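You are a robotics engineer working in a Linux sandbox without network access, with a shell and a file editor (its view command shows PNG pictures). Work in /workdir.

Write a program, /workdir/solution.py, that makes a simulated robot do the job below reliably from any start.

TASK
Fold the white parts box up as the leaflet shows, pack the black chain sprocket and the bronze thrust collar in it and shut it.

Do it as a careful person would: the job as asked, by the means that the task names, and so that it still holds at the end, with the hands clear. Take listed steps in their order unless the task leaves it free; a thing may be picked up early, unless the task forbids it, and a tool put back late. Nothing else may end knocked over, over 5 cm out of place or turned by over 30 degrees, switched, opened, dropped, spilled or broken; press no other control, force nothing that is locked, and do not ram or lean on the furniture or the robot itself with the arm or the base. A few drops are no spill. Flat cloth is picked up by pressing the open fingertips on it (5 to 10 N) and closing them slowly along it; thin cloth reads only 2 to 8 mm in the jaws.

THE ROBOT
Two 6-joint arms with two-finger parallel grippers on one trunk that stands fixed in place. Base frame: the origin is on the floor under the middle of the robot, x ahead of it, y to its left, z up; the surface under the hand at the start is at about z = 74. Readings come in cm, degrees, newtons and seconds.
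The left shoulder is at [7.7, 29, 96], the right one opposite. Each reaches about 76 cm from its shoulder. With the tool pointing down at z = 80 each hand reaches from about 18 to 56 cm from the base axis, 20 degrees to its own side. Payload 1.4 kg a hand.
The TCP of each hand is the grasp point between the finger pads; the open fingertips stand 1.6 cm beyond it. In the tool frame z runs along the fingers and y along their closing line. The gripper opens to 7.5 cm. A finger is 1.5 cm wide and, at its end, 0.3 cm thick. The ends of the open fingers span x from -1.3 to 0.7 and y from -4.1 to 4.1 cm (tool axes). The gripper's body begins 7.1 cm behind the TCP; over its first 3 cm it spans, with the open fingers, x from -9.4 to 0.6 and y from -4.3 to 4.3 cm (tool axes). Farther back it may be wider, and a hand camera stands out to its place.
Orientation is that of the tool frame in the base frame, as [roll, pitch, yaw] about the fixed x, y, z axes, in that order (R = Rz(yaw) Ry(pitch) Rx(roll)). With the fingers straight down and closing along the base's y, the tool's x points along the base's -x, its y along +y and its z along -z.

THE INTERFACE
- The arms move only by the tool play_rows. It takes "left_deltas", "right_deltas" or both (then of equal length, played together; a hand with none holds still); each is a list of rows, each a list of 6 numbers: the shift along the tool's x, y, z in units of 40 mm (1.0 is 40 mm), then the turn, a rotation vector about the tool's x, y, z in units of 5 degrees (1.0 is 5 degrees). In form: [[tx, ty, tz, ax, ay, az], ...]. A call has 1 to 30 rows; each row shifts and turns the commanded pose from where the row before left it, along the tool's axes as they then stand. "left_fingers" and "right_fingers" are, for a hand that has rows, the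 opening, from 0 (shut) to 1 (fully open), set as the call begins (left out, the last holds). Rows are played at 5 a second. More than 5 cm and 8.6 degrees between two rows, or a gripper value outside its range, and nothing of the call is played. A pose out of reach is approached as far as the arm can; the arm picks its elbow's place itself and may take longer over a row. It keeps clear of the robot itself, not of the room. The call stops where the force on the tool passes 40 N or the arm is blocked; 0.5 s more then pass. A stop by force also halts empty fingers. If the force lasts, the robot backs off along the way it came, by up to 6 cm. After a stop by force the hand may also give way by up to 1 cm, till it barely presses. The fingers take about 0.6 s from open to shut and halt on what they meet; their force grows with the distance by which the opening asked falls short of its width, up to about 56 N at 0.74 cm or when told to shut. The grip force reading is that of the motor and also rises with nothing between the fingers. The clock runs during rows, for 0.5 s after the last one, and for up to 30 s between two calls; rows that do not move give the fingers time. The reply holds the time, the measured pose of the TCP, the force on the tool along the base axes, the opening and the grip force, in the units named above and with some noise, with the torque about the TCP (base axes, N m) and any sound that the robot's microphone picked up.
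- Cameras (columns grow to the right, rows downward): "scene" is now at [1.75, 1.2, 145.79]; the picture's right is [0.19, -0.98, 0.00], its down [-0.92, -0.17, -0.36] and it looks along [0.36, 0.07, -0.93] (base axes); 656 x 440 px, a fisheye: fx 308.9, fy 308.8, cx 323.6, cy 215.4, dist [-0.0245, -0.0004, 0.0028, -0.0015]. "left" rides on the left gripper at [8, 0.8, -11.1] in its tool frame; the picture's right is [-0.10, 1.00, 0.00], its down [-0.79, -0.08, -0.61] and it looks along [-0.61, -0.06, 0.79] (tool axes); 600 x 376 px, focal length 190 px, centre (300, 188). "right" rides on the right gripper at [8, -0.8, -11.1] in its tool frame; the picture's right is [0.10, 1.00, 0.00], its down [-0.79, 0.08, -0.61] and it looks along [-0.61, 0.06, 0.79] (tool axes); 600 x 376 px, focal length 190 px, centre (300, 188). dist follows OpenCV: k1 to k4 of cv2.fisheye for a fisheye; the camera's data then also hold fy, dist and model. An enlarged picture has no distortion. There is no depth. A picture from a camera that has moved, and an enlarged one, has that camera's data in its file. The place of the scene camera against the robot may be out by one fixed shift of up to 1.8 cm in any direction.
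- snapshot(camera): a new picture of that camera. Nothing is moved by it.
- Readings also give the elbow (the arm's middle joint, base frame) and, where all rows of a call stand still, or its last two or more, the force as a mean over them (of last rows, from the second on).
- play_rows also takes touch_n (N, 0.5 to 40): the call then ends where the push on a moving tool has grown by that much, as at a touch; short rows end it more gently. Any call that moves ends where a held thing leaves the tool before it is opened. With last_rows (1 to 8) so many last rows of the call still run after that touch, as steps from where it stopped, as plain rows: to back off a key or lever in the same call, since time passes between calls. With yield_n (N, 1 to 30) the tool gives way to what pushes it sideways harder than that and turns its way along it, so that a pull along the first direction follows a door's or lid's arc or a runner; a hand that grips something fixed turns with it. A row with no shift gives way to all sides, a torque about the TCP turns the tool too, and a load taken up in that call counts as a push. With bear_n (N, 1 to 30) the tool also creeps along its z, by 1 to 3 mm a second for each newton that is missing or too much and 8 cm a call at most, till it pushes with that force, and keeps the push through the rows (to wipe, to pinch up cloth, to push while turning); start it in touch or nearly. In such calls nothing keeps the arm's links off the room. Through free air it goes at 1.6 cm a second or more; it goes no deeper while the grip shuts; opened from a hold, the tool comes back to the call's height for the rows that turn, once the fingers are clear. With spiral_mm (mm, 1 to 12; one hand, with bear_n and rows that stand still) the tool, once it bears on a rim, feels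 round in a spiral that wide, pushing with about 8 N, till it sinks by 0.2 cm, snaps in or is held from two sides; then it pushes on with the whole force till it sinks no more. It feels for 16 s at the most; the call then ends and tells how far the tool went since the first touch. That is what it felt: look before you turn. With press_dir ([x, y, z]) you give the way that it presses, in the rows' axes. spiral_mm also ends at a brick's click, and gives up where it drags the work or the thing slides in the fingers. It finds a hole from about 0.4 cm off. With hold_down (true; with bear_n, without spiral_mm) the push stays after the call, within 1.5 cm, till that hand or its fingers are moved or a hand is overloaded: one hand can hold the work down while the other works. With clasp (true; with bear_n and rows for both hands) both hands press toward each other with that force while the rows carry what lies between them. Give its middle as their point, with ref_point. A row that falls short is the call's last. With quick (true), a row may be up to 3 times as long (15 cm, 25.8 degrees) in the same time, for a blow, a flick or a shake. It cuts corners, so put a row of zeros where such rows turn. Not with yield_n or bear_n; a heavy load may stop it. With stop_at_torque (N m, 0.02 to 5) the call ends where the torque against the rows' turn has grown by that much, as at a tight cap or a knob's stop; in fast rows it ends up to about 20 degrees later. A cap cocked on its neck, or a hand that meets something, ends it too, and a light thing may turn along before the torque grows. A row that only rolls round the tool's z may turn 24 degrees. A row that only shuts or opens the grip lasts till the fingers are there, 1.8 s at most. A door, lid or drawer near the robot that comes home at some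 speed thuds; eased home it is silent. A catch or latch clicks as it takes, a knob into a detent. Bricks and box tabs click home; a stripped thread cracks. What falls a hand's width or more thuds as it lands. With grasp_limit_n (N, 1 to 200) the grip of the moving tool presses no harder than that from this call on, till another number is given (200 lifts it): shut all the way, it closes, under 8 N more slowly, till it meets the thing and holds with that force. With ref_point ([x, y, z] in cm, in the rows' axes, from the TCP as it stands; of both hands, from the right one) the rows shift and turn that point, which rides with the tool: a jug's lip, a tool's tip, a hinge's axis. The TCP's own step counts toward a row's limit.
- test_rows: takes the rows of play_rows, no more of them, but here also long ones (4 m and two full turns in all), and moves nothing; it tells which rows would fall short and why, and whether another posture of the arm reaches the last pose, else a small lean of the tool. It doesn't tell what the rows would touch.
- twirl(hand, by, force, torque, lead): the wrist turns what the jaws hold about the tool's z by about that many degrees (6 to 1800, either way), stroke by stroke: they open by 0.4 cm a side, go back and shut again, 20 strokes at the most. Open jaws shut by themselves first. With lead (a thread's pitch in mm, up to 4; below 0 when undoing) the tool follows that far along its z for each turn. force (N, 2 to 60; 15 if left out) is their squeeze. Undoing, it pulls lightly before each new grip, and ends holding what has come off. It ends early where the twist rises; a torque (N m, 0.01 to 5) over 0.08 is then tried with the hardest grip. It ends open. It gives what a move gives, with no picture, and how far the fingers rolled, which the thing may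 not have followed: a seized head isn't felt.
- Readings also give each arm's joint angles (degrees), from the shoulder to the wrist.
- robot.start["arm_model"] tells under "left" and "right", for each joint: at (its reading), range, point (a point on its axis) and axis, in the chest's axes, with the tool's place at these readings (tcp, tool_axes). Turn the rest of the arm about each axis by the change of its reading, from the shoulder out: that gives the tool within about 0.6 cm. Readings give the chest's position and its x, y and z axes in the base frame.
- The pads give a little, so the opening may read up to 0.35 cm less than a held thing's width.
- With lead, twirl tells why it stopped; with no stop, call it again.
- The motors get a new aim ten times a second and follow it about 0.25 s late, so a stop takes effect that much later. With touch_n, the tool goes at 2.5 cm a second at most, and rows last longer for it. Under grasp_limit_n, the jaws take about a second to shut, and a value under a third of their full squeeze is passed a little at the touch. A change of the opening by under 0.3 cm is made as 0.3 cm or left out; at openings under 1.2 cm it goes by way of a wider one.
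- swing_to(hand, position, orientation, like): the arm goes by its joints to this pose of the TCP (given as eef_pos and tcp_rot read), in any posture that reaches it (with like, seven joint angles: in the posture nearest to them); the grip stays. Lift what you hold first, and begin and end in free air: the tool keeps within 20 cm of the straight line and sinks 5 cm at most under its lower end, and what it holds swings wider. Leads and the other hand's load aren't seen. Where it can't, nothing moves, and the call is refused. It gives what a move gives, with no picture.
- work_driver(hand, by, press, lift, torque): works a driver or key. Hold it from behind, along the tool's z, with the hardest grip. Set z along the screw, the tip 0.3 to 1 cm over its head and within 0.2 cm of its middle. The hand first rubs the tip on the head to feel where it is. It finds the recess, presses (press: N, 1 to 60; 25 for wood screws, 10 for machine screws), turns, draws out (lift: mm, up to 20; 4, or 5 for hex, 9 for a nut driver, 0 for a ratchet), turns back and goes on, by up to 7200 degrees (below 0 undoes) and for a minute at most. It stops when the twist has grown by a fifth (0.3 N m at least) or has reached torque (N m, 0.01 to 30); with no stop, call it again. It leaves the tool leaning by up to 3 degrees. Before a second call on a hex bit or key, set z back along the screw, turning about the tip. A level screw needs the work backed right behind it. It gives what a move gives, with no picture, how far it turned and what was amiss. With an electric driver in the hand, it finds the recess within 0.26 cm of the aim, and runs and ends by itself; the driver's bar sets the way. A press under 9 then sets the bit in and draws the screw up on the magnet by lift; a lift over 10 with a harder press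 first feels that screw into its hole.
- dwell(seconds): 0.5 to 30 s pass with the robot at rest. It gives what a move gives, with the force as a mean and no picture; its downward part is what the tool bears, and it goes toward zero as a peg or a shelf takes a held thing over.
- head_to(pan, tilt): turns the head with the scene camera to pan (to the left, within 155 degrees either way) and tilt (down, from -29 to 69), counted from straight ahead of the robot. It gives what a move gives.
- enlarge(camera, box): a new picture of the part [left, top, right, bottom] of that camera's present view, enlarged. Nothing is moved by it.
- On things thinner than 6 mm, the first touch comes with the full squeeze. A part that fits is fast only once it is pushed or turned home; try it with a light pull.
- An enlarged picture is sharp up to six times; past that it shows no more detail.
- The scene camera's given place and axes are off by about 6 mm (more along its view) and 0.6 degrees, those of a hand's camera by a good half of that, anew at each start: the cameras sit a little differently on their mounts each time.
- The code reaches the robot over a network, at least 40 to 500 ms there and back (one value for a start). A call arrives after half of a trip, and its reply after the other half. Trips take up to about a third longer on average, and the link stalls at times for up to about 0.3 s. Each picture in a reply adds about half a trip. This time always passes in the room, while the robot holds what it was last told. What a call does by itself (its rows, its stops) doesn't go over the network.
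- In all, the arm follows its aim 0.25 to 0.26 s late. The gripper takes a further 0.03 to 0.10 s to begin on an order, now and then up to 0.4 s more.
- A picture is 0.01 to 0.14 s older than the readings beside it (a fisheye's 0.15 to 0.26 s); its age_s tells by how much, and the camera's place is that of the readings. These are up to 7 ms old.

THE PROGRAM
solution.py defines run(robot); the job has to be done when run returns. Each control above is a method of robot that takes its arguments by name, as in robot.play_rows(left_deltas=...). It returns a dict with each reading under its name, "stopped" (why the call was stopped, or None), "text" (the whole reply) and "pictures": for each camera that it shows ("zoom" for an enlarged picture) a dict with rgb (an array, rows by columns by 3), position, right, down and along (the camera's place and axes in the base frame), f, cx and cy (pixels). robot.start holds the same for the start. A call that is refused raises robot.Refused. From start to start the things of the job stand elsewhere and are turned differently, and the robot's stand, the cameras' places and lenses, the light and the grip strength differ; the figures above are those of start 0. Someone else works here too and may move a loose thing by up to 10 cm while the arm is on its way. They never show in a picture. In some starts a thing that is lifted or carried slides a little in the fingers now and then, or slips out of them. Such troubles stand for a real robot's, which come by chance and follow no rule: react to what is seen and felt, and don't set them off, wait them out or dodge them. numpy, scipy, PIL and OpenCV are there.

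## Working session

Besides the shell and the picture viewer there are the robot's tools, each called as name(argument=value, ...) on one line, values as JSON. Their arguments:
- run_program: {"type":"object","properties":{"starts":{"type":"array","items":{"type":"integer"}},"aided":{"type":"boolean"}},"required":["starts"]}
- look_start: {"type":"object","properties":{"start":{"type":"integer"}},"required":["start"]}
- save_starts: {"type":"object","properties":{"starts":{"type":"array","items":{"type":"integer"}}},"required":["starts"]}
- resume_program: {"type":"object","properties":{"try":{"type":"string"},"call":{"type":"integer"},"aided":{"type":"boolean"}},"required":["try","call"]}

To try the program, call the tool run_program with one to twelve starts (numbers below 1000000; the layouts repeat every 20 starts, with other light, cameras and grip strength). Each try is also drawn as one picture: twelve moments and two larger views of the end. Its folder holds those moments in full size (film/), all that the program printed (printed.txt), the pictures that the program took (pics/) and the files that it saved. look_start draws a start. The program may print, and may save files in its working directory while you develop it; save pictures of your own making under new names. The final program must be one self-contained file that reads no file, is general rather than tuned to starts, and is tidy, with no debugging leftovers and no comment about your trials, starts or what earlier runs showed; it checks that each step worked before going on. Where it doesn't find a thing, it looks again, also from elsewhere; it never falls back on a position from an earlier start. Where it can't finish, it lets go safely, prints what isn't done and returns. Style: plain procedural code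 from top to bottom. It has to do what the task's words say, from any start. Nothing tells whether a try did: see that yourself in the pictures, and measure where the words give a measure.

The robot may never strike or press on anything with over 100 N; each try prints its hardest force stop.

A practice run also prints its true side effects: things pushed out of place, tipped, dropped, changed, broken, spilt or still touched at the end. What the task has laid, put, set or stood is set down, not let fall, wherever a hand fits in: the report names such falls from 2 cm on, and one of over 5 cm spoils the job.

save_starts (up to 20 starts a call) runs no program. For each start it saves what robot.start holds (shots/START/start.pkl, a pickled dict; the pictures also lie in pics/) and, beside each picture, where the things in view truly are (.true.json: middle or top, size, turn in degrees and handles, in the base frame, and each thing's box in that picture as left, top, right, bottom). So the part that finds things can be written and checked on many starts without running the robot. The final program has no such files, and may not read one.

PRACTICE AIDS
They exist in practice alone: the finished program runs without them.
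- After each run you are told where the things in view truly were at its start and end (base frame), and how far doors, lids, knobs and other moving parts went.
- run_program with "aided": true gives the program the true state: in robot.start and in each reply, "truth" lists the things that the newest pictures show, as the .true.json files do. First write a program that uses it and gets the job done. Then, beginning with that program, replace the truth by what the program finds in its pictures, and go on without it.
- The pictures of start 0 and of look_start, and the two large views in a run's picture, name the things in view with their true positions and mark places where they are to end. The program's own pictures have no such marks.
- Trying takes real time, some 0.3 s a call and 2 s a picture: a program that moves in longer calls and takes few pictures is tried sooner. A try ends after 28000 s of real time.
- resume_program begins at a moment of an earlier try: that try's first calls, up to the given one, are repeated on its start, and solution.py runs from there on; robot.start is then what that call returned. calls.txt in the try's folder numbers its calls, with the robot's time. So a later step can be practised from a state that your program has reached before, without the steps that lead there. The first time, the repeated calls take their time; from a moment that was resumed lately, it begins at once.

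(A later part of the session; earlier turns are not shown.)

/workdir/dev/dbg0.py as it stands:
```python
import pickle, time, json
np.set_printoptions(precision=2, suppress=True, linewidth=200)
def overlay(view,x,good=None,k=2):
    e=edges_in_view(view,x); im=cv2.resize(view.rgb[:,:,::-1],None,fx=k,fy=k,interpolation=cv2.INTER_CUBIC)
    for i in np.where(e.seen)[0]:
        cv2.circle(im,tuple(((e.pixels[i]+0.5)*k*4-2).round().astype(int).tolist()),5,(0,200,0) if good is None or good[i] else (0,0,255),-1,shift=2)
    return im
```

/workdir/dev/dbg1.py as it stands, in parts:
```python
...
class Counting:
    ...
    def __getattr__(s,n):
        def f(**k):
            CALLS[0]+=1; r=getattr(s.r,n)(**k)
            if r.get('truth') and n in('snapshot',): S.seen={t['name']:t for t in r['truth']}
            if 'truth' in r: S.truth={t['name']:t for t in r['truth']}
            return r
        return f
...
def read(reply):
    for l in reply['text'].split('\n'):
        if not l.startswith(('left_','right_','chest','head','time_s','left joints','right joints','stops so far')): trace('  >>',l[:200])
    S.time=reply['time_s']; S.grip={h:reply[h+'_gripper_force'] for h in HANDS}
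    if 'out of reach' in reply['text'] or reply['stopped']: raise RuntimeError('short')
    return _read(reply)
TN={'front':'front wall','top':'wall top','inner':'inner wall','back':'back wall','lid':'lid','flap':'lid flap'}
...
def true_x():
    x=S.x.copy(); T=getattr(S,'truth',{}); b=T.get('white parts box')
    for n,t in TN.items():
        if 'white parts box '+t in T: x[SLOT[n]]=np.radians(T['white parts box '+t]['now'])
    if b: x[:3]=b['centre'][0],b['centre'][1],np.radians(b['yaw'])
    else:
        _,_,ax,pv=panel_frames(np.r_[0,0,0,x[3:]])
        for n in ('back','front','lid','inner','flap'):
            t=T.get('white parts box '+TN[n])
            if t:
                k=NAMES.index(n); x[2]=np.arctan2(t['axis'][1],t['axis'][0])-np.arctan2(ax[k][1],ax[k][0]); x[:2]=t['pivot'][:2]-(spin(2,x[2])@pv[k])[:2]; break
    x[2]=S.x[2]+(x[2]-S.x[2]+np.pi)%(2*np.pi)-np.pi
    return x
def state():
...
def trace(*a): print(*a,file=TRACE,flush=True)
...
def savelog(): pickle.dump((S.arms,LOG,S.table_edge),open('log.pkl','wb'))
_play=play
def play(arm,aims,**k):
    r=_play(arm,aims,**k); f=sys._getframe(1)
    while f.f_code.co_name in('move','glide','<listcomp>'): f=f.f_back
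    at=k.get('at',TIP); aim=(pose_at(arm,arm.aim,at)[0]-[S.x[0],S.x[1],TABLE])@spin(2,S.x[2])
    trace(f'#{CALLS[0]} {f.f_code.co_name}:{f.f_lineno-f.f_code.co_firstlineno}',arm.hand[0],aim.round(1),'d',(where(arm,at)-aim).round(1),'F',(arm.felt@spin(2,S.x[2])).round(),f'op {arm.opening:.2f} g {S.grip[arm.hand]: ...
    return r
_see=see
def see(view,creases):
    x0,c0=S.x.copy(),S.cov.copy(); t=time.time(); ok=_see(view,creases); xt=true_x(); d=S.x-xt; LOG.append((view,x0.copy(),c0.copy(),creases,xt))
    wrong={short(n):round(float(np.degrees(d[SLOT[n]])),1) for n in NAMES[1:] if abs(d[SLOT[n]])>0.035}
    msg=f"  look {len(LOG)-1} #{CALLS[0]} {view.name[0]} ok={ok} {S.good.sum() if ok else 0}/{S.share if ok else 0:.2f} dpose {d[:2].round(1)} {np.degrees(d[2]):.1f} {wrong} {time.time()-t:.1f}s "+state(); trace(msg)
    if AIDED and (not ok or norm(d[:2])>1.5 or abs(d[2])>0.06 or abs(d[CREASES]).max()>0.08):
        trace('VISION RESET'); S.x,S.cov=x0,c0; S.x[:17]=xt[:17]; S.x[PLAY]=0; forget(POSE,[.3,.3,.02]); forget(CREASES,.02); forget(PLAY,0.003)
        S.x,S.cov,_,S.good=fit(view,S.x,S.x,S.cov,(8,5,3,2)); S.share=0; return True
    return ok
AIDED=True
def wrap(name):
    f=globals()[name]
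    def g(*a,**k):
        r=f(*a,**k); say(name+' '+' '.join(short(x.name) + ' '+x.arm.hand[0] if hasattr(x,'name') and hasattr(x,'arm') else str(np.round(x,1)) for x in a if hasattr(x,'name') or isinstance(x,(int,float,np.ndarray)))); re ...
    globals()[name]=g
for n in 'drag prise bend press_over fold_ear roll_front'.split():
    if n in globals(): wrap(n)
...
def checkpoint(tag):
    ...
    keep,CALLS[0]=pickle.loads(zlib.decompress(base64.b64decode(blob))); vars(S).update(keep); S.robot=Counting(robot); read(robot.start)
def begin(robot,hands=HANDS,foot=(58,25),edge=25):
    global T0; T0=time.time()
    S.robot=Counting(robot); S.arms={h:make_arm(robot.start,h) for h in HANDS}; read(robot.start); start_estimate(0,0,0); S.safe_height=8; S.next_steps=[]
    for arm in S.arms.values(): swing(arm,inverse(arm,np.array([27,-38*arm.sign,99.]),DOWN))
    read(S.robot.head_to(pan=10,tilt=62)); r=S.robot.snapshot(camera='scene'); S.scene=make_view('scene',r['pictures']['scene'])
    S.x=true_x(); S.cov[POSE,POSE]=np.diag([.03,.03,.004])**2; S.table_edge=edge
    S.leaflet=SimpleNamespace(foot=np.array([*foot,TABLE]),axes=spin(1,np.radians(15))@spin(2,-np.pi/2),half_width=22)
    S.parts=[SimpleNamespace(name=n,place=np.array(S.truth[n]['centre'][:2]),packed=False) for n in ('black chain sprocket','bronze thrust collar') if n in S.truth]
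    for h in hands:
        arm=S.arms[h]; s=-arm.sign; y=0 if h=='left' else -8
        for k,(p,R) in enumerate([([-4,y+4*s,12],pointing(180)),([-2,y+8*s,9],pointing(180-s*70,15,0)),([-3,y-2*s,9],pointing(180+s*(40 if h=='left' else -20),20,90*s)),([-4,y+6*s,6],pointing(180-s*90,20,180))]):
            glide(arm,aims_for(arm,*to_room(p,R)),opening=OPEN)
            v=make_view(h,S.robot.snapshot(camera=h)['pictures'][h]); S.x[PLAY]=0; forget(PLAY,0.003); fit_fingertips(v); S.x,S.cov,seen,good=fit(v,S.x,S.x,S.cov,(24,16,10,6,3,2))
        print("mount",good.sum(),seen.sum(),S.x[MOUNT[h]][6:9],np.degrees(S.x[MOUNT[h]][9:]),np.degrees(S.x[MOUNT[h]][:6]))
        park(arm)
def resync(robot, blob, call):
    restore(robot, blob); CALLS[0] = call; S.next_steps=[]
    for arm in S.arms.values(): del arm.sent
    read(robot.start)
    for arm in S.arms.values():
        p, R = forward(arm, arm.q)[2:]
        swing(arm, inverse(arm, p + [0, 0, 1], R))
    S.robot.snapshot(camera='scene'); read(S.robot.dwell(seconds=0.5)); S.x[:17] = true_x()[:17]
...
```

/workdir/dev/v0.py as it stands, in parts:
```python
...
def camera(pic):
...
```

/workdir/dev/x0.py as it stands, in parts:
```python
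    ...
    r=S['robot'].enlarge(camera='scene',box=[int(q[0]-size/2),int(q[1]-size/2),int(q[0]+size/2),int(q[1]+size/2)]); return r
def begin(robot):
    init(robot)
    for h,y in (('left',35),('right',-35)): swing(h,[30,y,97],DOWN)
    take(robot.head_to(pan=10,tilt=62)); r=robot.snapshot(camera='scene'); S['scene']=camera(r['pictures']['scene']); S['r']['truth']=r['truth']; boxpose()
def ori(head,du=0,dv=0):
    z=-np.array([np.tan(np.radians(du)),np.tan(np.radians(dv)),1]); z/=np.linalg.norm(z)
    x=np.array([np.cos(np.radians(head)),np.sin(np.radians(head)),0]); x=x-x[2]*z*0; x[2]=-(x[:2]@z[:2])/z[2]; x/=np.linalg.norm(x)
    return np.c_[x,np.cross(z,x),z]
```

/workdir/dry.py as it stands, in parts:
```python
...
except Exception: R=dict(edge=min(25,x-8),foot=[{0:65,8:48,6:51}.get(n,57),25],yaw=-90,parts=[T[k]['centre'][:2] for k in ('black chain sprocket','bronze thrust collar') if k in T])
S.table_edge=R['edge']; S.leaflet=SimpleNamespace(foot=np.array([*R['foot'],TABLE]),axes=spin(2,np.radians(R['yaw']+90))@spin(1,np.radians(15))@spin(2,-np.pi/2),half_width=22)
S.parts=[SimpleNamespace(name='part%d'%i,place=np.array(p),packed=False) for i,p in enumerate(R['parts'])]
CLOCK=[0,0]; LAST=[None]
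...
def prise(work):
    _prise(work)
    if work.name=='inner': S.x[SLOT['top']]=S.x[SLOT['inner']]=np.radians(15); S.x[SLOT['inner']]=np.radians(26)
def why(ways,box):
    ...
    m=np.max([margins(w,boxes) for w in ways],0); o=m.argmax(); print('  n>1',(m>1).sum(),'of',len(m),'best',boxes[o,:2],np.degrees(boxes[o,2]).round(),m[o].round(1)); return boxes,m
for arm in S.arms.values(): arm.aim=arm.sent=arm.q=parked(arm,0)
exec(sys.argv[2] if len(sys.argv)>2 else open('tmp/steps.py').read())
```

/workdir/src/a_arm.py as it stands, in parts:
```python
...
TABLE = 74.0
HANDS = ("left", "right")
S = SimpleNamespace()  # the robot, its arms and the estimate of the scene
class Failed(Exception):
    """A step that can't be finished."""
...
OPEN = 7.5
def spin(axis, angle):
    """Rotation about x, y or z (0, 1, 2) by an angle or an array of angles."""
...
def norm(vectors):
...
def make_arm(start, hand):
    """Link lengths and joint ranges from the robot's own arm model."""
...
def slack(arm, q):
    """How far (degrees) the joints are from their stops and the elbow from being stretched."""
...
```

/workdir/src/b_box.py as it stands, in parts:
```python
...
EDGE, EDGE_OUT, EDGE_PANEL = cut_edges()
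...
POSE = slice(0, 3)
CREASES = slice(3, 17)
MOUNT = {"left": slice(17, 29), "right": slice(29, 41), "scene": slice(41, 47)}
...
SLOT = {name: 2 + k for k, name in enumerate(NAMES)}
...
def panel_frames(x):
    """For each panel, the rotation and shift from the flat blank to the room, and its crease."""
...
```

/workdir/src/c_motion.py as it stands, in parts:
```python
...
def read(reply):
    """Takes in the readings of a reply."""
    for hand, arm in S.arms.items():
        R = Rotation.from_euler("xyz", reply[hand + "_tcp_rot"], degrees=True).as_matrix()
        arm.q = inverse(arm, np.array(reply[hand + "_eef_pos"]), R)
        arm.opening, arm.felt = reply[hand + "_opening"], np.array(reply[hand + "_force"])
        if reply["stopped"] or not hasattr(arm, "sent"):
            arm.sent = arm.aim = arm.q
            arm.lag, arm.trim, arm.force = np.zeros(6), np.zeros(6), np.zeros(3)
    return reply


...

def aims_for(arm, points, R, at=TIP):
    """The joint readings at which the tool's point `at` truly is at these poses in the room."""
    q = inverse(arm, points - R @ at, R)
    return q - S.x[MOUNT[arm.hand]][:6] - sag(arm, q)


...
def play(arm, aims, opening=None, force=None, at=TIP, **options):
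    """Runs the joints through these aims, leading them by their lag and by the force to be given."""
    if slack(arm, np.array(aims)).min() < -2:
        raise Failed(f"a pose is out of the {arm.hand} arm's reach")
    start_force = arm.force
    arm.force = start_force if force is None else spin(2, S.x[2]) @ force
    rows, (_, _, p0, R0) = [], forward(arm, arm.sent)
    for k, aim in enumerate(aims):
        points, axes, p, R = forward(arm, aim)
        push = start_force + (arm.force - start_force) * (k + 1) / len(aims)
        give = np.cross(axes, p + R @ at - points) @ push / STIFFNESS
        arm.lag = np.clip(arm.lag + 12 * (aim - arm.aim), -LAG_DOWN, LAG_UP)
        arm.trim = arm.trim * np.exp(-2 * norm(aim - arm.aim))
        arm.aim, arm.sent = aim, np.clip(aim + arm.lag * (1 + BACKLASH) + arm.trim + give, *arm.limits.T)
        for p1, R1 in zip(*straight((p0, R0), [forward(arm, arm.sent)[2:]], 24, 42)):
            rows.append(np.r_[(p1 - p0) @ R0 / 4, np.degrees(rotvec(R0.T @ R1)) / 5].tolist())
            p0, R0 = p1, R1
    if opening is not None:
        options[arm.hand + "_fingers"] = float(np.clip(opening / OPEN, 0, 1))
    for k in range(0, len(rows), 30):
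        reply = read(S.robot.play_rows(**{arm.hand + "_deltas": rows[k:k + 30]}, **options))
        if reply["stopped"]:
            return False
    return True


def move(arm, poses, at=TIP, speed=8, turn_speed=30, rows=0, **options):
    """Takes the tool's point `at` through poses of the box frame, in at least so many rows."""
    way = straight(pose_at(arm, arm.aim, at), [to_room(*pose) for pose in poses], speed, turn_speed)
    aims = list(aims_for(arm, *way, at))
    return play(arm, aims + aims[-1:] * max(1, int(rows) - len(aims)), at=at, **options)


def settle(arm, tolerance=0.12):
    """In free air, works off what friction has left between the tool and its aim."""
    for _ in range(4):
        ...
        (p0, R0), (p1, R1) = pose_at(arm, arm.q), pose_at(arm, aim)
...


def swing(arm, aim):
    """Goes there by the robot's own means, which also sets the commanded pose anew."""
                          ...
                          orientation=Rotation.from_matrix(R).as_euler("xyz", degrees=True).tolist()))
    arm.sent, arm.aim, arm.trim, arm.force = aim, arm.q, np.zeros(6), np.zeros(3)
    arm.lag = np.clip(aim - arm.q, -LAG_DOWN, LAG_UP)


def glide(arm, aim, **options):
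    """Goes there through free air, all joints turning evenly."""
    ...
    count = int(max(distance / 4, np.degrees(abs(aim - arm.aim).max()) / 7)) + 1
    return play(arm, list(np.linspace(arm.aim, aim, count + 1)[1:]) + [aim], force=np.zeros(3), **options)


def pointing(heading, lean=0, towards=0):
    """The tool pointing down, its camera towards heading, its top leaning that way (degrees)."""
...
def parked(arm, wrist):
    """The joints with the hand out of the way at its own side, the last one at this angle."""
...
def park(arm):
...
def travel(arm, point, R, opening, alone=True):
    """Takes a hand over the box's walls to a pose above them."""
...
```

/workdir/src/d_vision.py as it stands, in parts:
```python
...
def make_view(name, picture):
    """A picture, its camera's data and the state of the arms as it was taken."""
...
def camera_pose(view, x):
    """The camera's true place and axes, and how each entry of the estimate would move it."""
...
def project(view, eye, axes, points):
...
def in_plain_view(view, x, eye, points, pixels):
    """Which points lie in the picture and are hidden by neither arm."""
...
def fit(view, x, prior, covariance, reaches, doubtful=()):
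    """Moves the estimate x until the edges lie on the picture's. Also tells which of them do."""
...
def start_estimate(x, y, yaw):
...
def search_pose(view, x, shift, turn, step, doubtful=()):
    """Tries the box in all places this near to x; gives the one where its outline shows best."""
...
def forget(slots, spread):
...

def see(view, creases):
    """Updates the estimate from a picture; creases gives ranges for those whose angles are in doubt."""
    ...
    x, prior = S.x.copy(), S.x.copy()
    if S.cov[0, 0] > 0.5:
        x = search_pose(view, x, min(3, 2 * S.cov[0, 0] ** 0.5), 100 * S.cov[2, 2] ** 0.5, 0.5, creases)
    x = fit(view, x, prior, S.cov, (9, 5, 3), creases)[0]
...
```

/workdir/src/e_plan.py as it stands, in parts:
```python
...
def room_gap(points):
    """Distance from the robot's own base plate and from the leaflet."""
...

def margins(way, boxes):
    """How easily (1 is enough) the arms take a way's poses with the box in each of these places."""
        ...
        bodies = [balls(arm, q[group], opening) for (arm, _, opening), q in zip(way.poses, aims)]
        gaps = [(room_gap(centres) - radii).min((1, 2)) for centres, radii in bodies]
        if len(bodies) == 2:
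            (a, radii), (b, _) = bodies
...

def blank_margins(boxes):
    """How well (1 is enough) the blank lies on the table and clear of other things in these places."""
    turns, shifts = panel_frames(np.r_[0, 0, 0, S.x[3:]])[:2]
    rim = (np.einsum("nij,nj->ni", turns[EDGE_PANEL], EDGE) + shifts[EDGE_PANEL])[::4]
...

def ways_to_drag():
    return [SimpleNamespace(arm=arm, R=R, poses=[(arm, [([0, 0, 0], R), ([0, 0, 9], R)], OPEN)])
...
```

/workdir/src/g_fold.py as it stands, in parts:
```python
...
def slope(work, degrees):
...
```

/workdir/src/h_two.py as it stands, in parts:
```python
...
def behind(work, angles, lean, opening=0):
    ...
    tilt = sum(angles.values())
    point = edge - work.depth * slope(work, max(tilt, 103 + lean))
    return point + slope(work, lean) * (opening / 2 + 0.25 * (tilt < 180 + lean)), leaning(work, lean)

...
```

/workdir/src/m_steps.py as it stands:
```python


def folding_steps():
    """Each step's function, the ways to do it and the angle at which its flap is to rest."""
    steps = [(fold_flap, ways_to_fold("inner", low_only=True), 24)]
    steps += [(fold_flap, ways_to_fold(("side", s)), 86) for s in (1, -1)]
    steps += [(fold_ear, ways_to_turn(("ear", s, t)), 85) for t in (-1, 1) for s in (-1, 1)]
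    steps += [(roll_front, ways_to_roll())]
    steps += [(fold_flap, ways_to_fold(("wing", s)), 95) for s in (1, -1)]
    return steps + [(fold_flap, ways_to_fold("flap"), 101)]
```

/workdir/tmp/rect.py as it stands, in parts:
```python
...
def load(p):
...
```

View /workdir/tmp/a.png

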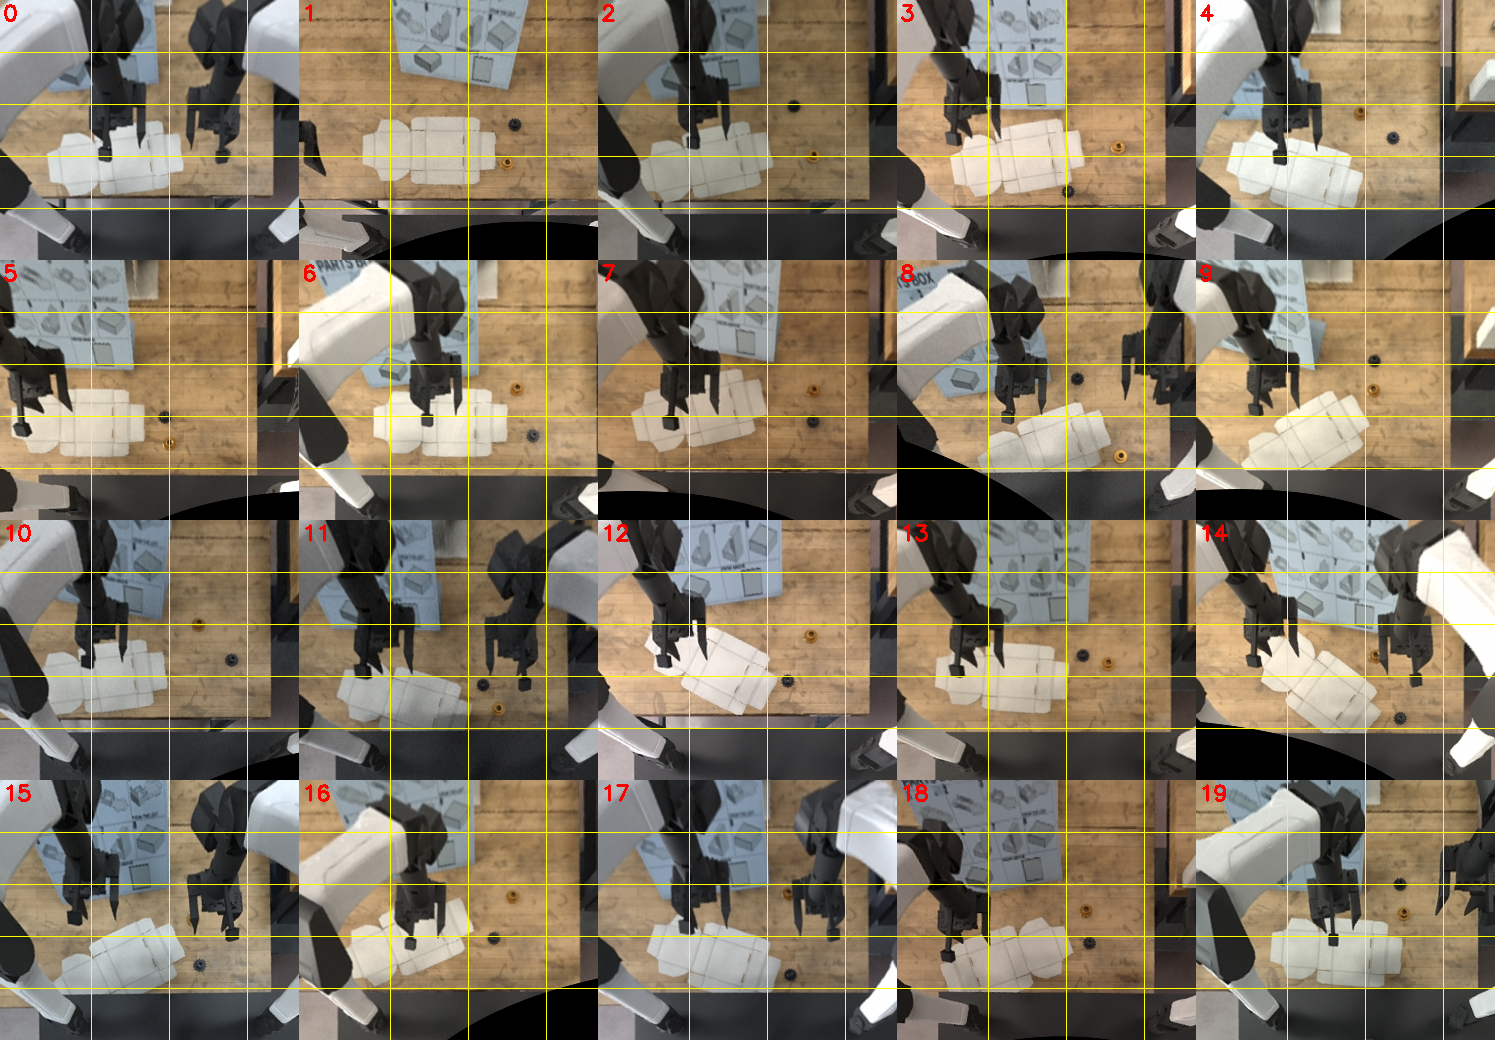

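```bash
cd /workdir; cat > src/f_look.py <<'EOF'


# ---------------------------------------------------------------- looking about

def picture(camera):
    return make_view(camera, S.robot.snapshot(camera=camera)["pictures"][camera])


def overview(pan=10, tilt=62):
    """A picture of the table from the head, with both arms out of the way."""
    for arm in S.arms.values():
        park(arm)
    read(S.robot.head_to(pan=pan, tilt=tilt))
    return picture("scene")


def from_above(view, xs, ys, height=0):
    """The picture's colours on a level grid over the table, the grid, and where it is in view."""
    points = np.stack(np.meshgrid(xs, ys, TABLE + height, indexing="ij"), -1)[:, :, 0]
    eye, axes, _ = camera_pose(view, S.x)
    pixels = project(view, eye, axes, points)
    colours = cv2.remap(view.rgb, pixels.astype(np.float32), None, cv2.INTER_LINEAR) + 5.0
    return colours, points[..., :2], in_plain_view(view, S.x, eye, points, pixels)


def largest(mask):
    mask = cv2.morphologyEx(mask.astype(np.uint8), cv2.MORPH_OPEN, np.ones((3, 3)))
    _, labels, stats, _ = cv2.connectedComponentsWithStats(mask, connectivity=4)
    if len(stats) < 2:
        raise Failed("the table and the leaflet aren't seen")
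    return labels == 1 + stats[1:, cv2.CC_STAT_AREA].argmax()


def survey(view):
    """Finds the table's near and right edges and the leaflet's foot, by their tints beside the blank's."""
    colours, grid, _ = from_above(view, np.arange(8, 85, 0.5), np.arange(-55, 65, 0.5))
    warmth = colours[..., 0] / colours[..., 2]
    warmth /= np.median(warmth[norm(grid - S.x[:2]) < 7])
    wood = largest(warmth > 1.3)
    S.table_edge = np.percentile(grid[wood.argmax(0), 0, 0][wood.sum(0) > 40], 30)
    S.table_end = np.median(grid[0, wood.argmax(1), 1][wood.sum(1) > 40])
    hull = cv2.convexHull(grid[largest((warmth < 0.87) & (grid[..., 0] > S.table_edge + 10))].astype(np.float32))
    corners = cv2.approxPolyDP(hull, 1.2, True)[:, 0]
    sides = np.roll(corners, -1, axis=0) - corners
    k = np.argmin(sides[:, 1] + corners[:, 0] + sides[:, 0] / 2)
    S.leaflet = SimpleNamespace(foot=np.r_[corners[k] + sides[k] / 2, TABLE], half_width=norm(sides[k]) / 2 + 2,
                                axes=spin(2, np.arctan2(sides[k, 1], sides[k, 0])) @ spin(0, np.radians(-20)))


def find_discs(view, xs, ys):
    """The places of round, dark things of the parts' size on the table, the plainest first."""
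    colours, grid, free = from_above(view, xs, ys, 0.5)
    light = np.log(colours[..., 2])
    across, along = np.meshgrid(*[np.arange(-4.5, 4.6, xs[1] - xs[0])] * 2)
    radius, sector = np.hypot(across, along), (np.arctan2(across, along) * 4 / np.pi).astype(int) % 8

    def mean(image, zone):
        return cv2.filter2D(image, -1, zone / zone.sum(), borderType=cv2.BORDER_REPLICATE)

    inside = [mean(light, (abs(radius - 1.9) < 0.6) & (sector == k)) for k in range(8)]
    around = [mean(light, (abs(radius - 3.4) < 0.6) & (sector == k)) for k in range(8)]
    contrast = np.sort(np.minimum(np.subtract(around, inside), 1), 0)
    score = (contrast[:2].mean(0) + contrast.mean(0)) / 2 * (mean(free * 1.0, radius < 3.2) > 0.9)
    places = []
    while score.max() > 0.3 and len(places) < 3:
        best = grid.reshape(-1, 2)[score.argmax()]
        weight = np.maximum(score - 0.8 * score.max(), 0) * (norm(grid - best) < 2)
        places.append((grid * weight[..., None]).sum((0, 1)) / weight.sum())
        score[norm(grid - best) < 5] = 0
    return places


def find_box(view):
    """Finds the box in a picture of the head's camera, wherever on the table it is."""
    x = search_pose(view, np.r_[S.x[POSE], S.x[3:]], 22, 180, 1.4)
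    S.x[POSE] = x[POSE]
    forget(POSE, [2, 2, 0.08])
    return see(view, {})


def look(arm, creases=None):
    """Finds the box in a new picture of this hand's camera."""
    if not see(picture(arm.hand), creases or {}):
        raise Failed("the box isn't seen")
EOF
cat > tmp/f1.py <<'EOF'
import sys,json,pickle,glob,time
src=''.join(open(f).read() for f in sorted(glob.glob('src/[a-y]_*.py'))); exec(compile(src,'SRC','exec')); exec(open('dev/dbg0.py').read())
LAY=[(39,14.9,6),(43.1,10.2,0),(40.1,18.2,12),(38.8,12.5,9),(31.2,20.8,-15),(38.7,28.8,0),(39.1,4.6,0),(43.4,20.4,14),(30,4,19),(32.4,17.6,30),(40.4,20.8,7),(28.4,18.3,-17),(40.9,16.2,-27),(39.6,19.6,-4),(32.9,12.2,-37),(31.9,14.1,25),(41.6,17.3,23),(30.7,15.1,-17),(28.8,29.9,-160),(33.8,5.4,-4)]
room={}
for n in range(20):
    st=pickle.load(open(f'shots/{n}/start.pkl','rb')); T={}
    for c in ['scene','left','right']:
        for t in json.load(open(f'shots/{n}/pics/000_{c}.true.json'))['things']: T[t['name']]=t
    S.arms={h:make_arm(st,h) for h in HANDS}; read(dict(st,stopped=None)); start_estimate(38,15,0); S.table_edge=10
    v=make_view('scene',st['pictures']['scene']); t=time.time(); ok=find_box(v); t=time.time()-t
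    survey(v); D=find_discs(v,np.arange(S.table_edge+1,72,.4),np.arange(S.table_end+1,50,.4))
    P=[T[k]['centre'][:2] for k in ('black chain sprocket','bronze thrust collar') if k in T]
    a=np.degrees(np.arctan2(S.leaflet.axes[1,0],S.leaflet.axes[0,0]))
    print(n,ok,(S.x[:2]-LAY[n][:2]).round(1),round((np.degrees(S.x[2])-LAY[n][2]+180)%360-180,1),f'{t:.1f}s edge {S.table_edge:.1f} {S.table_end:.0f}',S.leaflet.foot[:2].round(),f'{a:.0f} {S.leaflet.half_width:.0f}',[d.round(1).tolist() for d in D],P)
    room[n]=dict(edge=S.table_edge,end=S.table_end,foot=S.leaflet.foot[:2].tolist(),yaw=float(a),parts=P if len(P)==2 else [d.tolist() for d in D[:2]])
json.dump(room,open('tmp/room.json','w'))
EOF
python3 tmp/f1.py
```

```text
0 True [0.1 0. ] 0.5 3.2s edge 24.0 -40 [68.  9.] -86 6 [] [[40.5, -20.7], [61.5, -8.5]]
1 True [-0.4 -1. ] -0.4 3.2s edge 23.5 -50 [71.  5.] -98 22 [] [[53.2, -16.7], [38.2, -13.8]]
2 True [-0.4 -0.3] -0.0 3.1s edge 23.5 -40 [69.  9.] -82 8 [] [[61.0, -10.1], [41.4, -17.6]]
3 True [1.5 0.2] 0.7 3.2s edge 21.0 -39 [60. 13.] -91 15 [] [[24.8, -1.0], [42.0, -20.7]]
4 True [0.4 0. ] -0.1 3.1s edge 20.0 -30 [55. 47.] -90 10 [] [[46.9, -11.2], [56.2, 1.5]]
5 True [-0.5  0.2] -0.3 2.9s edge 18.0 -34 [60. 27.] -90 15 [] [[41.0, 1.5], [30.7, -0.3]]
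6 True [-1.2 -0.4] -0.4 3.1s edge 17.5 -50 [57. -0.] -85 5 [] [[34.1, -24.8], [52.1, -18.4]]
7 True [ 0.2 -0. ] -0.8 2.9s edge 19.5 -40 [65. 13.] -99 17 [] [[38.4, -17.7], [50.3, -17.9]]
8 True [ 0.  -0.9] 0.6 3.1s edge 20.0 -34 [50. 38.] -81 12 [] [[55.1, -3.4], [24.6, -20.1]]
9 True [0.8 0.8] 0.2 2.9s edge 20.0 -34 [66. 32.] -131 11 [] [[61.4, -4.3], [49.8, -3.9]]
10 True [-0.1 -0.1] 0.3 2.9s edge 24.0 -40 [64.  9.] -98 8 [] [[46.7, -24.2], [60.4, -11.3]]
11 True [0.3 0.3] -0.1 3.0s edge 20.0 -39 [60. 16.] -90 6 [] [[36.8, -6.4], [27.3, -12.2]]
12 True [1.  0.2] -0.1 3.3s edge 25.0 -39 [70. 10.] -81 17 [] [[37.1, -7.8], [54.0, -16.6]]
13 True [ 0.1 -0.6] -0.2 3.1s edge 19.0 -40 [61.  8.] -87 18 [] [[48.2, -5.5], [44.9, -15.3]]
14 True [-0.2  0.7] -0.4 3.9s edge 18.5 -38 [61. 10.] -100 18 [] [[24.3, -14.6], [48.2, -5.2]]
15 True [-0.9 -0.1] 0.3 3.5s edge 19.0 -39 [59. 10.] -81 12 [] [[29.7, -11.8], [47.4, -9.5]]
16 True [0.1 0.8] 0.1 3.4s edge 19.5 -44 [68.  7.] -81 11 [] [[39.6, -10.8], [55.8, -18.2]]
17 True [-0.4  0.2] -0.6 3.5s edge 19.0 -39 [60.  8.] -83 10 [] [[26.0, -8.8], [57.7, -8.1]]
18 True [ 1.  -0.3] -1.0 3.7s edge 19.5 -35 [62. 17.] -79 17 [] [[38.2, -8.7], [50.9, -7.2]]
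19 True [ 0.8 -0.3] -0.0 3.5s edge 20.5 -44 [60. 30.] -94 9 [] [[60.6, -13.6], [48.9, -15.0]]SRC:790: RuntimeWarning: invalid value encountered in divide
```

```bash
cd /workdir; python3 - <<'EOF'
s=open('src/f_look.py').read()
s=s.replace("(np.arctan2(across, along) * 4 / np.pi).astype(int) % 8","np.arctan2(across, along) // (np.pi / 4) % 8")
open('src/f_look.py','w').write(s)
s=open('tmp/f1.py').read()
s=s.replace("""    print(n,ok,(S.x""","""    print(n,[[round(float(min(norm(d-p) for p in P)),1)] for d in D])
    if 0: print(n,ok,(S.x""")
open('tmp/f1.py','w').write(s)
EOF
python3 tmp/f1.py | tr '\n' ';'
```

```text
0 [];1 [[1.4], [1.5]];2 [[0.8], [0.9]];3 [[1.5], [1.2]];4 [[0.2], [0.2]];5 [[0.9], [0.9]];6 [[1.8], [1.6]];7 [[0.5], [0.4]];8 [[0.9]];9 [[0.6], [0.7]];10 [[0.5], [0.4]];11 [[0.3], [0.7]];12 [[0.8], [0.7]];13 [[0.9], [0.8]];14 [[0.9], [2.2]];15 [[0.9]];16 [[0.8], [0.7]];17 [[0.8]];18 [[0.7], [0.5]];19 [[0.5], [0.7]];
```

```bash
cd /workdir; python3 - <<'EOF'
import json,cv2,numpy as np
L=[]
for n in range(20):
    for c in ('left','right'):
        for t in json.load(open(f'shots/{n}/pics/000_{c}.true.json'))['things']:
            if t['name'][:2] in('bl','br') and 'box' in t:
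                b=t['box']; L.append((b[2]-b[0],t['name'][:2],n,c,b))
ims=[]
for k in ('bl','br'):
    row=[]
    for w,_,n,c,b in sorted([l for l in L if l[1]==k],reverse=True)[:5]:
        im=cv2.imread(f'shots/{n}/pics/000_{c}.png'); x,y=(b[0]+b[2])//2,(b[1]+b[3])//2
        im=cv2.getRectSubPix(im,(70,70),(x,y)); row.append((255*(cv2.resize(im,(210,210),interpolation=cv2.INTER_CUBIC)/255)**.6).astype(np.uint8))
    ims.append(np.hstack(row))
cv2.imwrite('tmp/a.png',np.vstack(ims))
EOF
```

```text
(no output)
```

View /workdir/tmp/a.png

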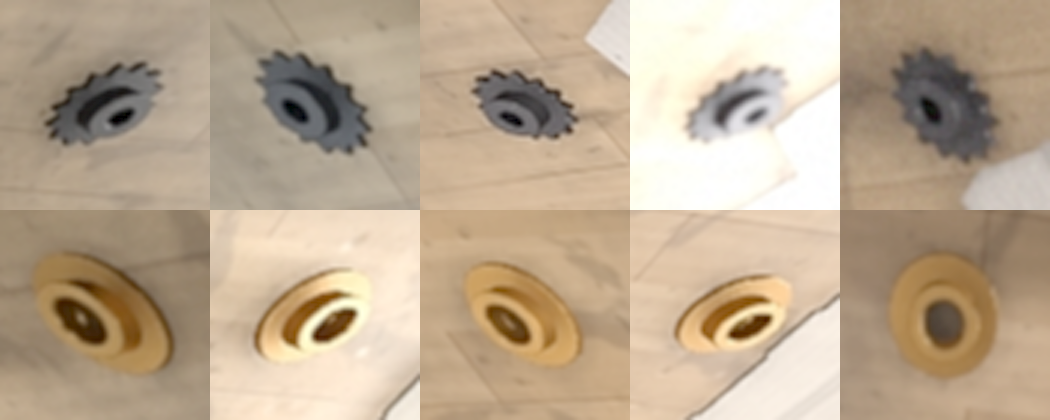

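```bash
cd /workdir; python3 - <<'EOF'
s=open('src/f_look.py').read()
s=s.replace("""    light = np.log(colours[..., 2])
""","""    light = np.log(colours)
""")
s=s.replace("""    score = (contrast[:2].mean(0) + contrast.mean(0)) / 2 * (mean(free * 1.0, radius < 3.2) > 0.9)
""","""    score = (contrast[:2].mean(0) + contrast.mean(0)).max(-1) / 2 * (mean(free * 1.0, radius < 3.2) > 0.9)
""").replace("score.max() > 0.3 and","score.max() > 0.22 and")
i=s.index("def find_box")
s=s[:i]+'''def find_box(shift, turn, creases):
    """Finds the box from the head, up to so many cm and degrees from where it is thought to be."""
    for pan, tilt in HEAD_POSES:
        view, before = overview(pan, tilt), S.x.copy()
        S.x = search_pose(view, S.x, shift, turn, 1.4, creases)
        forget(POSE, [2, 2, 0.08])
        if see(view, creases):
            return view
        S.x = before
    raise Failed("the box isn't found")


def find_parts():
    """Finds the parts that aren't in the box yet from the head."""
    loose = [part for part in S.parts if not part.packed]
    for pan, tilt in HEAD_POSES:
        places = find_discs(overview(pan, tilt), np.arange(S.table_edge, 75, 0.4), np.arange(S.table_end, 55, 0.4))
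        places = [place for place in places if room_gap(np.r_[place, TABLE]) > 1 and norm(place - S.x[:2]) > 9]
        if len(places) >= len(loose):
            for part, place in zip(loose, sorted(places[:len(loose)], key=lambda place: place[1])):
                part.place = place
            return
    raise Failed("a part isn't found")


def look(arm, creases=None):
    """Finds the box in a new picture of this hand's camera."""
    view = picture(arm.hand)
    if not see(view, creases or {}):
        raise Failed("the box isn't seen")


def calibrate(arm):
    """Learns how a hand and its camera are off their readings, by looking at the blank in several ways."""
    side, found = -arm.sign, 0
    middle = np.array([31, side * np.clip(side * S.x[1], -2, 28), TABLE + 10])
    for shift, turn, lean, towards in (([0, 3, 3], 0, 0, 0), ([3, 6, 0], -70, 15, 180), ([-1, 0, 0], 15, 20, 90),
                                       ([-2, 5, -2], -80, 15, 0)):
        glide(arm, aims_for(arm, middle + np.multiply(shift, [1, side, 1]),
                            pointing(180 + side * turn, lean, side * towards)), opening=OPEN)
        view = picture(arm.hand)
        fit_fingertips(view)
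        found += see(view, {}, roughly=found < 2)
    park(arm)
    if found < 2:
        raise Failed(f"the {arm.hand} hand's camera doesn't make out the blank")


def get_ready(robot):
    """Finds the things on the table and calibrates both hands."""
    S.robot, S.arms = robot, {hand: make_arm(robot.start, hand) for hand in HANDS}
    S.safe_height, S.table_edge, S.next_steps = 8, 10, []
    read(robot.start)
    start_estimate(38, 15, 0)
    for arm in S.arms.values():
        swing(arm, parked(arm, 0))
    survey(find_box(22, 180, {}))
    S.parts = [SimpleNamespace(place=None, packed=False) for _ in range(2)]
    find_parts()
    for arm in S.arms.values():
        calibrate(arm)
'''
s=s.replace('''def picture(camera):''','''HEAD_POSES = ((10, 62), (-10, 55), (30, 68))  # pan and tilt


def picture(camera):''').replace("def overview(pan=10, tilt=62):","def overview(pan, tilt):")
open('src/f_look.py','w').write(s)

s=open('src/d_vision.py').read()
s=s.replace("def see(view, creases):","def see(view, creases, roughly=False):")
s=s.replace("""    if S.cov[0, 0] > 0.5:
        x = search_pose""","""    if roughly:
        x = fit(view, search_pose(view, x, 6, 9, 0.75), prior, S.cov, (16, 12))[0]
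    elif S.cov[0, 0] > 0.5:
        x = search_pose""")
open('src/d_vision.py','w').write(s)

s=open('src/c_motion.py').read()
s=s.replace('''def aims_for(''','''def to_box(point, R):
    turn = spin(2, S.x[2])
    return (point - [S.x[0], S.x[1], TABLE]) @ turn, turn.T @ R


def aims_for(''')
i=s.index("def settle("); j=s.index("def swing(")
s=s[:i]+s[j:]
s=s.replace("""        arm.trim = arm.trim * np.exp(-2 * norm(aim - arm.aim))
""","").replace(" + arm.trim + give"," + give").replace("arm.lag, arm.trim, arm.force = np.zeros(6), np.zeros(6), np.zeros(3)","arm.lag, arm.force = np.zeros(6), np.zeros(3)").replace("arm.sent, arm.aim, arm.trim, arm.force = aim, arm.q, np.zeros(6), np.zeros(3)","arm.sent, arm.aim, arm.force = aim, arm.q, np.zeros(3)")
s=s.replace("""            return False
    return True
""","""            raise Failed(f"the {arm.hand} hand was stopped: {reply['stopped']}")
""").replace("    return play(arm, aims + ","    play(arm, aims + ").replace("    return play(arm, list(np.lin","    play(arm, list(np.lin")
open('src/c_motion.py','w').write(s)

s=open('src/e_plan.py').read()
s=s.replace("""        gaps = [(room_gap(centres) - radii).min((1, 2)) for centres, radii in bodies]
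""","""        gaps = [(np.minimum(room_gap(centres), parts_gap(centres)) - radii).min((1, 2)) for centres, radii in bodies]
""")
s=s.replace('''def margins(way''','''def parts_gap(points):
    """Distance from the parts that lie on the table."""
    gaps = [norm(points - [*part.place, TABLE]) - 2.8 for part in S.parts if not part.packed]
    return np.min(gaps + [np.full(points.shape[:-1], 99)], 0)


def blank_rims(boxes):
    """Points along the blank's edges with the box in each of these places."""
    turns, shifts = panel_frames(np.r_[0, 0, 0, S.x[3:]])[:2]
    rim = (np.einsum("nij,nj->ni", turns[EDGE_PANEL], EDGE) + shifts[EDGE_PANEL])[::4]
    return (spin(2, boxes[:, None, 2]) @ rim[..., None])[..., 0] + np.c_[boxes[:, :2], 0 * boxes[:, 0]][:, None]


def margins(way''')
i=s.index("    turns, shifts = panel_frames(np.r_[0, 0, 0, S.x[3:]])[:2]",s.index("def blank_margins")); j=s.index("def ways_to_drag")
s=s[:i]+'''    points = blank_rims(boxes)
    gaps = np.minimum(room_gap(points + [1.5, 0, 0] * (points[..., :1] < 25)), parts_gap(points) - 1.2)
    return np.minimum(gaps.min(1), boxes[:, 0] - S.table_edge - 5)


'''+s[j:]
open('src/e_plan.py','w').write(s)

s=open('src/h_two.py').read()
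s=s.replace("""    point = edge - work.depth * slope(work, max(tilt, 103 + lean))
""","""    downward = -slope(work, max(tilt, 103 + lean))
    point = edge + downward * min(work.depth, (edge[2] - 0.35) / max(-downward[2], 0.01))
""")
open('src/h_two.py','w').write(s)
s=open('src/m_steps.py').read()
s=s.replace("low_only=True), 24)","low_only=True), 17)")
open('src/m_steps.py','w').write(s)
EOF
cat > src/k_pack.py <<'EOF'


# ---------------------------------------------------------------- handling the parts

HUB_GRIP = 0.6  # the fingertips' height for taking a part by its hub, just over its flange


def reaching(arm, place, lean):
    """The tool with its camera towards its arm's base, leaning back that way."""
    x, y = place - arm.base[:2]
    back = np.degrees(np.arctan2(y, x)) + 180
    return pointing(back, lean, back)


def least_lean(arm, place):
    for lean in range(0, 46, 5):
        points = np.array([[*place, TABLE + height] for height in (HUB_GRIP, 9)])
        if slack(arm, aims_for(arm, points, np.stack([reaching(arm, place, lean)] * 2))).min() > 5:
            return lean
    return 90


def take(arm, part, lean):
    """Looks at a part from near by, takes it by its hub and lifts it a little."""
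    travel(arm, *to_box(np.r_[part.place, TABLE + 9], reaching(arm, part.place, lean)), OPEN)
    for height in (4.5, HUB_GRIP):
        places = find_discs(picture(arm.hand), *(part.place[:, None] + np.arange(-9, 9, 0.2)))
        places = [place for place in places if norm(place - part.place) < 4]
        if not places:
            raise Failed("a part isn't where it was")
        part.place = places[0]
        point, R = to_box(np.r_[part.place, TABLE + height], reaching(arm, part.place, lean))
        move(arm, [(np.r_[point[:2], max(height, 3)], R), (point, R)], speed=6)
    move(arm, [(point, R)], opening=0, rows=5, grasp_limit_n=30)
    move(arm, [(point + [0, 0, 1.5], R)], speed=5)
    check_grip(arm)


def check_grip(arm):
    if not 1.8 < arm.opening < 5.8:
        raise Failed("the part isn't in the fingers")


def set_down(arm, point, R):
    """Lowers the part in the fingers until it bears on what lies at this point, and lets go."""
    move(arm, [(point + [0, 0, HUB_GRIP + 1], R)], speed=6)
    move(arm, [(point + [0, 0, HUB_GRIP], R)], speed=3, force=[0, 0, -3], rows=3)
    check_grip(arm)
    move(arm, [(point + [0, 0, HUB_GRIP], R)], force=[0, 0, 0], opening=arm.opening + 1.4, rows=3)
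    move(arm, [(point + [0, 0, 9], R)])


def put_aside():
    """Moves the parts to the right, off the blank's way and within easy reach."""
    arm = S.arms["right"]
    spots = np.stack(np.meshgrid(np.arange(S.table_edge + 6, 52), np.arange(max(S.table_end + 6, -33), -10)), -1).reshape(-1, 2)
    spots = spots[abs(norm(spots - arm.base[:2]) - 34) < 11]
    for part, second in (S.parts, S.parts[::-1]):
        rim = blank_rims(S.x[None, POSE])[0, :, :2]
        free = spots[(norm(spots - second.place) > 9) & (norm(spots[:, None] - rim).min(1) > 6)]
        worth = norm(free - [33, 10]) - 0.15 * norm(free - part.place)
        lean = least_lean(arm, part.place)
        if len(free) and (lean > 0 or worth.max() > norm(part.place - [33, 10]) + 3):
            spot = free[worth.argmax()]
            take(arm, part, lean)
            poses = [to_box(np.r_[place, TABLE + 3], reaching(arm, place, lean)) for place in (part.place, spot)]
            move(arm, poses, speed=12)
            set_down(arm, poses[1][0] - [0, 0, 3], poses[1][1])
            part.place = spot
EOF
python3 - <<'EOF'
s=open('/workdir/dev/dbg1.py').read()
i=s.index("def begin("); j=s.index("def resync")
s=s[:i]+'''def begin(robot):
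    global T0; T0=time.time()
    try:
        get_ready(Counting(robot))
        P=[S.truth[k]['centre'][:2] for k in ('black chain sprocket','bronze thrust collar') if k in getattr(S,'truth',{})]
        trace('room',S.table_edge,S.table_end,S.leaflet.foot,S.leaflet.half_width,S.leaflet.axes[:,0],[p.place for p in S.parts],P)
        for h in HANDS: trace("mount",S.x[MOUNT[h]][6:9],np.degrees(S.x[MOUNT[h]][9:]),np.degrees(S.x[MOUNT[h]][:6]))
        put_aside(); trace('parts',[p.place for p in S.parts]); checkpoint('0')
    finally: savelog()
'''+s[j:]
s=s.replace("""    if 'out of reach' in reply['text'] or reply['stopped']: raise RuntimeError('short')
""","""    if 'out of reach' in reply['text']: trace('SHORT ROW')
""")
s=s.replace("""    r=_play(arm,aims,**k); f=sys._getframe(1)
""","""    try: r=None; _play(arm,aims,**k); r=True
    except Failed as e: r=False; err=e
    f=sys._getframe(1)
""").replace("""'' if r else 'STOP',state())
    return r""","""'' if r else 'STOP',state())
    if not r: raise err""")
s=s.replace("def see(view,creases):","def see(view,creases,roughly=False):").replace("ok=_see(view,creases);","ok=_see(view,creases,roughly);").replace("LOG.append((view,x0.copy(),c0.copy(),creases,xt))","LOG.append((view,x0.copy(),c0.copy(),creases,xt,roughly))")
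s=s.replace("""    x[2]=S.x[2]+(x[2]-S.x[2]+np.pi)""","""    if x[SLOT['front']]<0.8 and 'white parts box wall top' in T and 'white parts box inner wall' in T: x[SLOT['inner']]+=x[SLOT['top']]; x[SLOT['top']]=0
    x[2]=S.x[2]+(x[2]-S.x[2]+np.pi)""")
s=s.replace("norm(d[:2])>1.5 or abs(d[2])>0.06 or abs(d[CREASES]).max()>0.08","norm(d[:2])>3 or abs(d[2])>0.08 or abs(d[CREASES]).max()>0.12")
s=s.replace("'drag prise bend press_over fold_ear roll_front'","'drag prise bend press_over fold_ear roll_front take set_down'")
s=s.replace("""            if r.get('truth') and n in('snapshot',): S.seen={t['name']:t for t in r['truth']}
            if 'truth' in r: S.truth={t['name']:t for t in r['truth']}
""","""            if 'truth' in r: S.truth={t['name']:t for t in r['truth']}
""")
open('/workdir/dev/dbg1.py','w').write(s)
s=open('/workdir/dry.py').read()
s=s.replace("S.table_edge=R['edge'];","S.table_edge=R['edge']; S.table_end=R['end'];")
s=s.replace("    if work.name=='inner': S.x[SLOT['top']]=S.x[SLOT['inner']]=np.radians(15); S.x[SLOT['inner']]=np.radians(26)","    if work.name=='inner': S.x[SLOT['inner']]=np.radians(18)")
s=s.replace("def wrap(name):","""def picture(c): return None
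def find_discs(v,xs,ys): return [np.array([xs.mean(),ys.mean()])]
def see(*a,**k): return True
def fit_fingertips(v): pass
def check_grip(a): a.opening=2.8
def wrap(name):""")
s=s.replace("for arm in S.arms.values(): arm.aim=arm.sent=arm.q=parked(arm,0)","for arm in S.arms.values(): arm.aim=arm.sent=arm.q=parked(arm,0)\nfor arm in S.arms.values(): calibrate(arm)\nput_aside(); print('parts',[np.round(p).tolist() for p in R['parts']],[p.place.round().tolist() for p in S.parts],round(CLOCK[0]))")
open('/workdir/dry.py','w').write(s)
import json
r=json.load(open('/workdir/tmp/room.json'))
F={0:(67,26,-88),1:(71,5,-98),2:(69,25,-84),3:(60,22,-91),4:(55,42,-90),5:(60,36,-90),6:(53,18,-87),7:(66,18,-99),8:(50,28,-81),9:(64,36,-110),10:(66,22,-96),11:(60,32,-90),12:(68,16,-81),13:(61,12,-87),14:(62,14,-100),15:(57,22,-81),16:(66,20,-81),17:(58,22,-83),18:(60,22,-79),19:(59,17,-94)}
for k,(x,y,a) in F.items(): r[str(k)].update(foot=[x,y],yaw=a)
json.dump(r,open('/workdir/tmp/room.json','w'))
EOF
cd /workdir; for n in 0 1 2 3 4 5 6 7 8 9 10 11 12 13 14 15 16 17 18 19; do echo -n "$n "; python3 dry.py $n pass 2>&1 | tail -5; done
```

```text
0 parts [[40.0, -21.0], [62.0, -8.0]] [[50.0, -33.0], [40.0, -33.0]] 69
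1 parts [[53.0, -17.0], [38.0, -14.0]] [[50.0, -33.0], [40.0, -33.0]] 69
2 parts [[61.0, -10.0], [41.0, -18.0]] [[50.0, -33.0], [40.0, -33.0]] 69
3 parts [[25.0, -1.0], [42.0, -21.0]] [[50.0, -33.0], [40.0, -33.0]] 70
4 parts [[47.0, -11.0], [56.0, 2.0]] [[50.0, -24.0], [40.0, -24.0]] 69
5 parts [[41.0, 2.0], [31.0, -0.0]] [[50.0, -28.0], [40.0, -28.0]] 71
6 parts [[34.0, -25.0], [52.0, -18.0]] [[50.0, -33.0], [40.0, -33.0]] 68
7 parts [[38.0, -18.0], [50.0, -18.0]] [[50.0, -33.0], [40.0, -33.0]] 67
8   TIGHT take 10 r arms/room/joint/table [45.7 -0.1 35.7  2.6] {}
  TIGHT take 11 r arms/room/joint/table [46.  -0.1 35.7  2.6] {}
parts [[55.0, -3.0], [25.0, -20.0]] [[50.0, -28.0], [29.0, -28.0]] 70
9 parts [[61.0, -4.0], [50.0, -4.0]] [[50.0, -28.0], [40.0, -28.0]] 71
10 parts [[47.0, -24.0], [60.0, -11.0]] [[50.0, -33.0], [40.0, -33.0]] 68
11 parts [[37.0, -6.0], [27.0, -12.0]] [[50.0, -33.0], [29.0, -33.0]] 70
12 parts [[37.0, -8.0], [54.0, -17.0]] [[50.0, -33.0], [40.0, -33.0]] 69
13 parts [[48.0, -6.0], [45.0, -15.0]] [[50.0, -33.0], [40.0, -33.0]] 69
14   TIGHT take 10 r arms/room/joint/table [39.  -0.  42.8  2.6] {}
  TIGHT take 11 r arms/room/joint/table [39.5 -0.  42.8  2.6] {}
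parts [[24.0, -15.0], [48.0, -5.0]] [[50.0, -32.0], [40.0, -32.0]] 71
15 parts [[30.0, -12.0], [47.0, -10.0]] [[50.0, -33.0], [40.0, -33.0]] 70
16 parts [[40.0, -11.0], [56.0, -18.0]] [[50.0, -33.0], [40.0, -33.0]] 69
17 parts [[26.0, -9.0], [58.0, -8.0]] [[50.0, -33.0], [40.0, -33.0]] 71
18 parts [[38.0, -9.0], [51.0, -7.0]] [[50.0, -29.0], [40.0, -29.0]] 68
19   TIGHT take 2 r arms/room/joint/table [46.9  0.4 12.9 10.7] {}
  TIGHT take 10 r arms/room/joint/table [46.8  0.4 19.3  6.2] {}
parts [[61.0, -14.0], [49.0, -15.0]] [[50.0, -33.0], [40.0, -33.0]] 71
```

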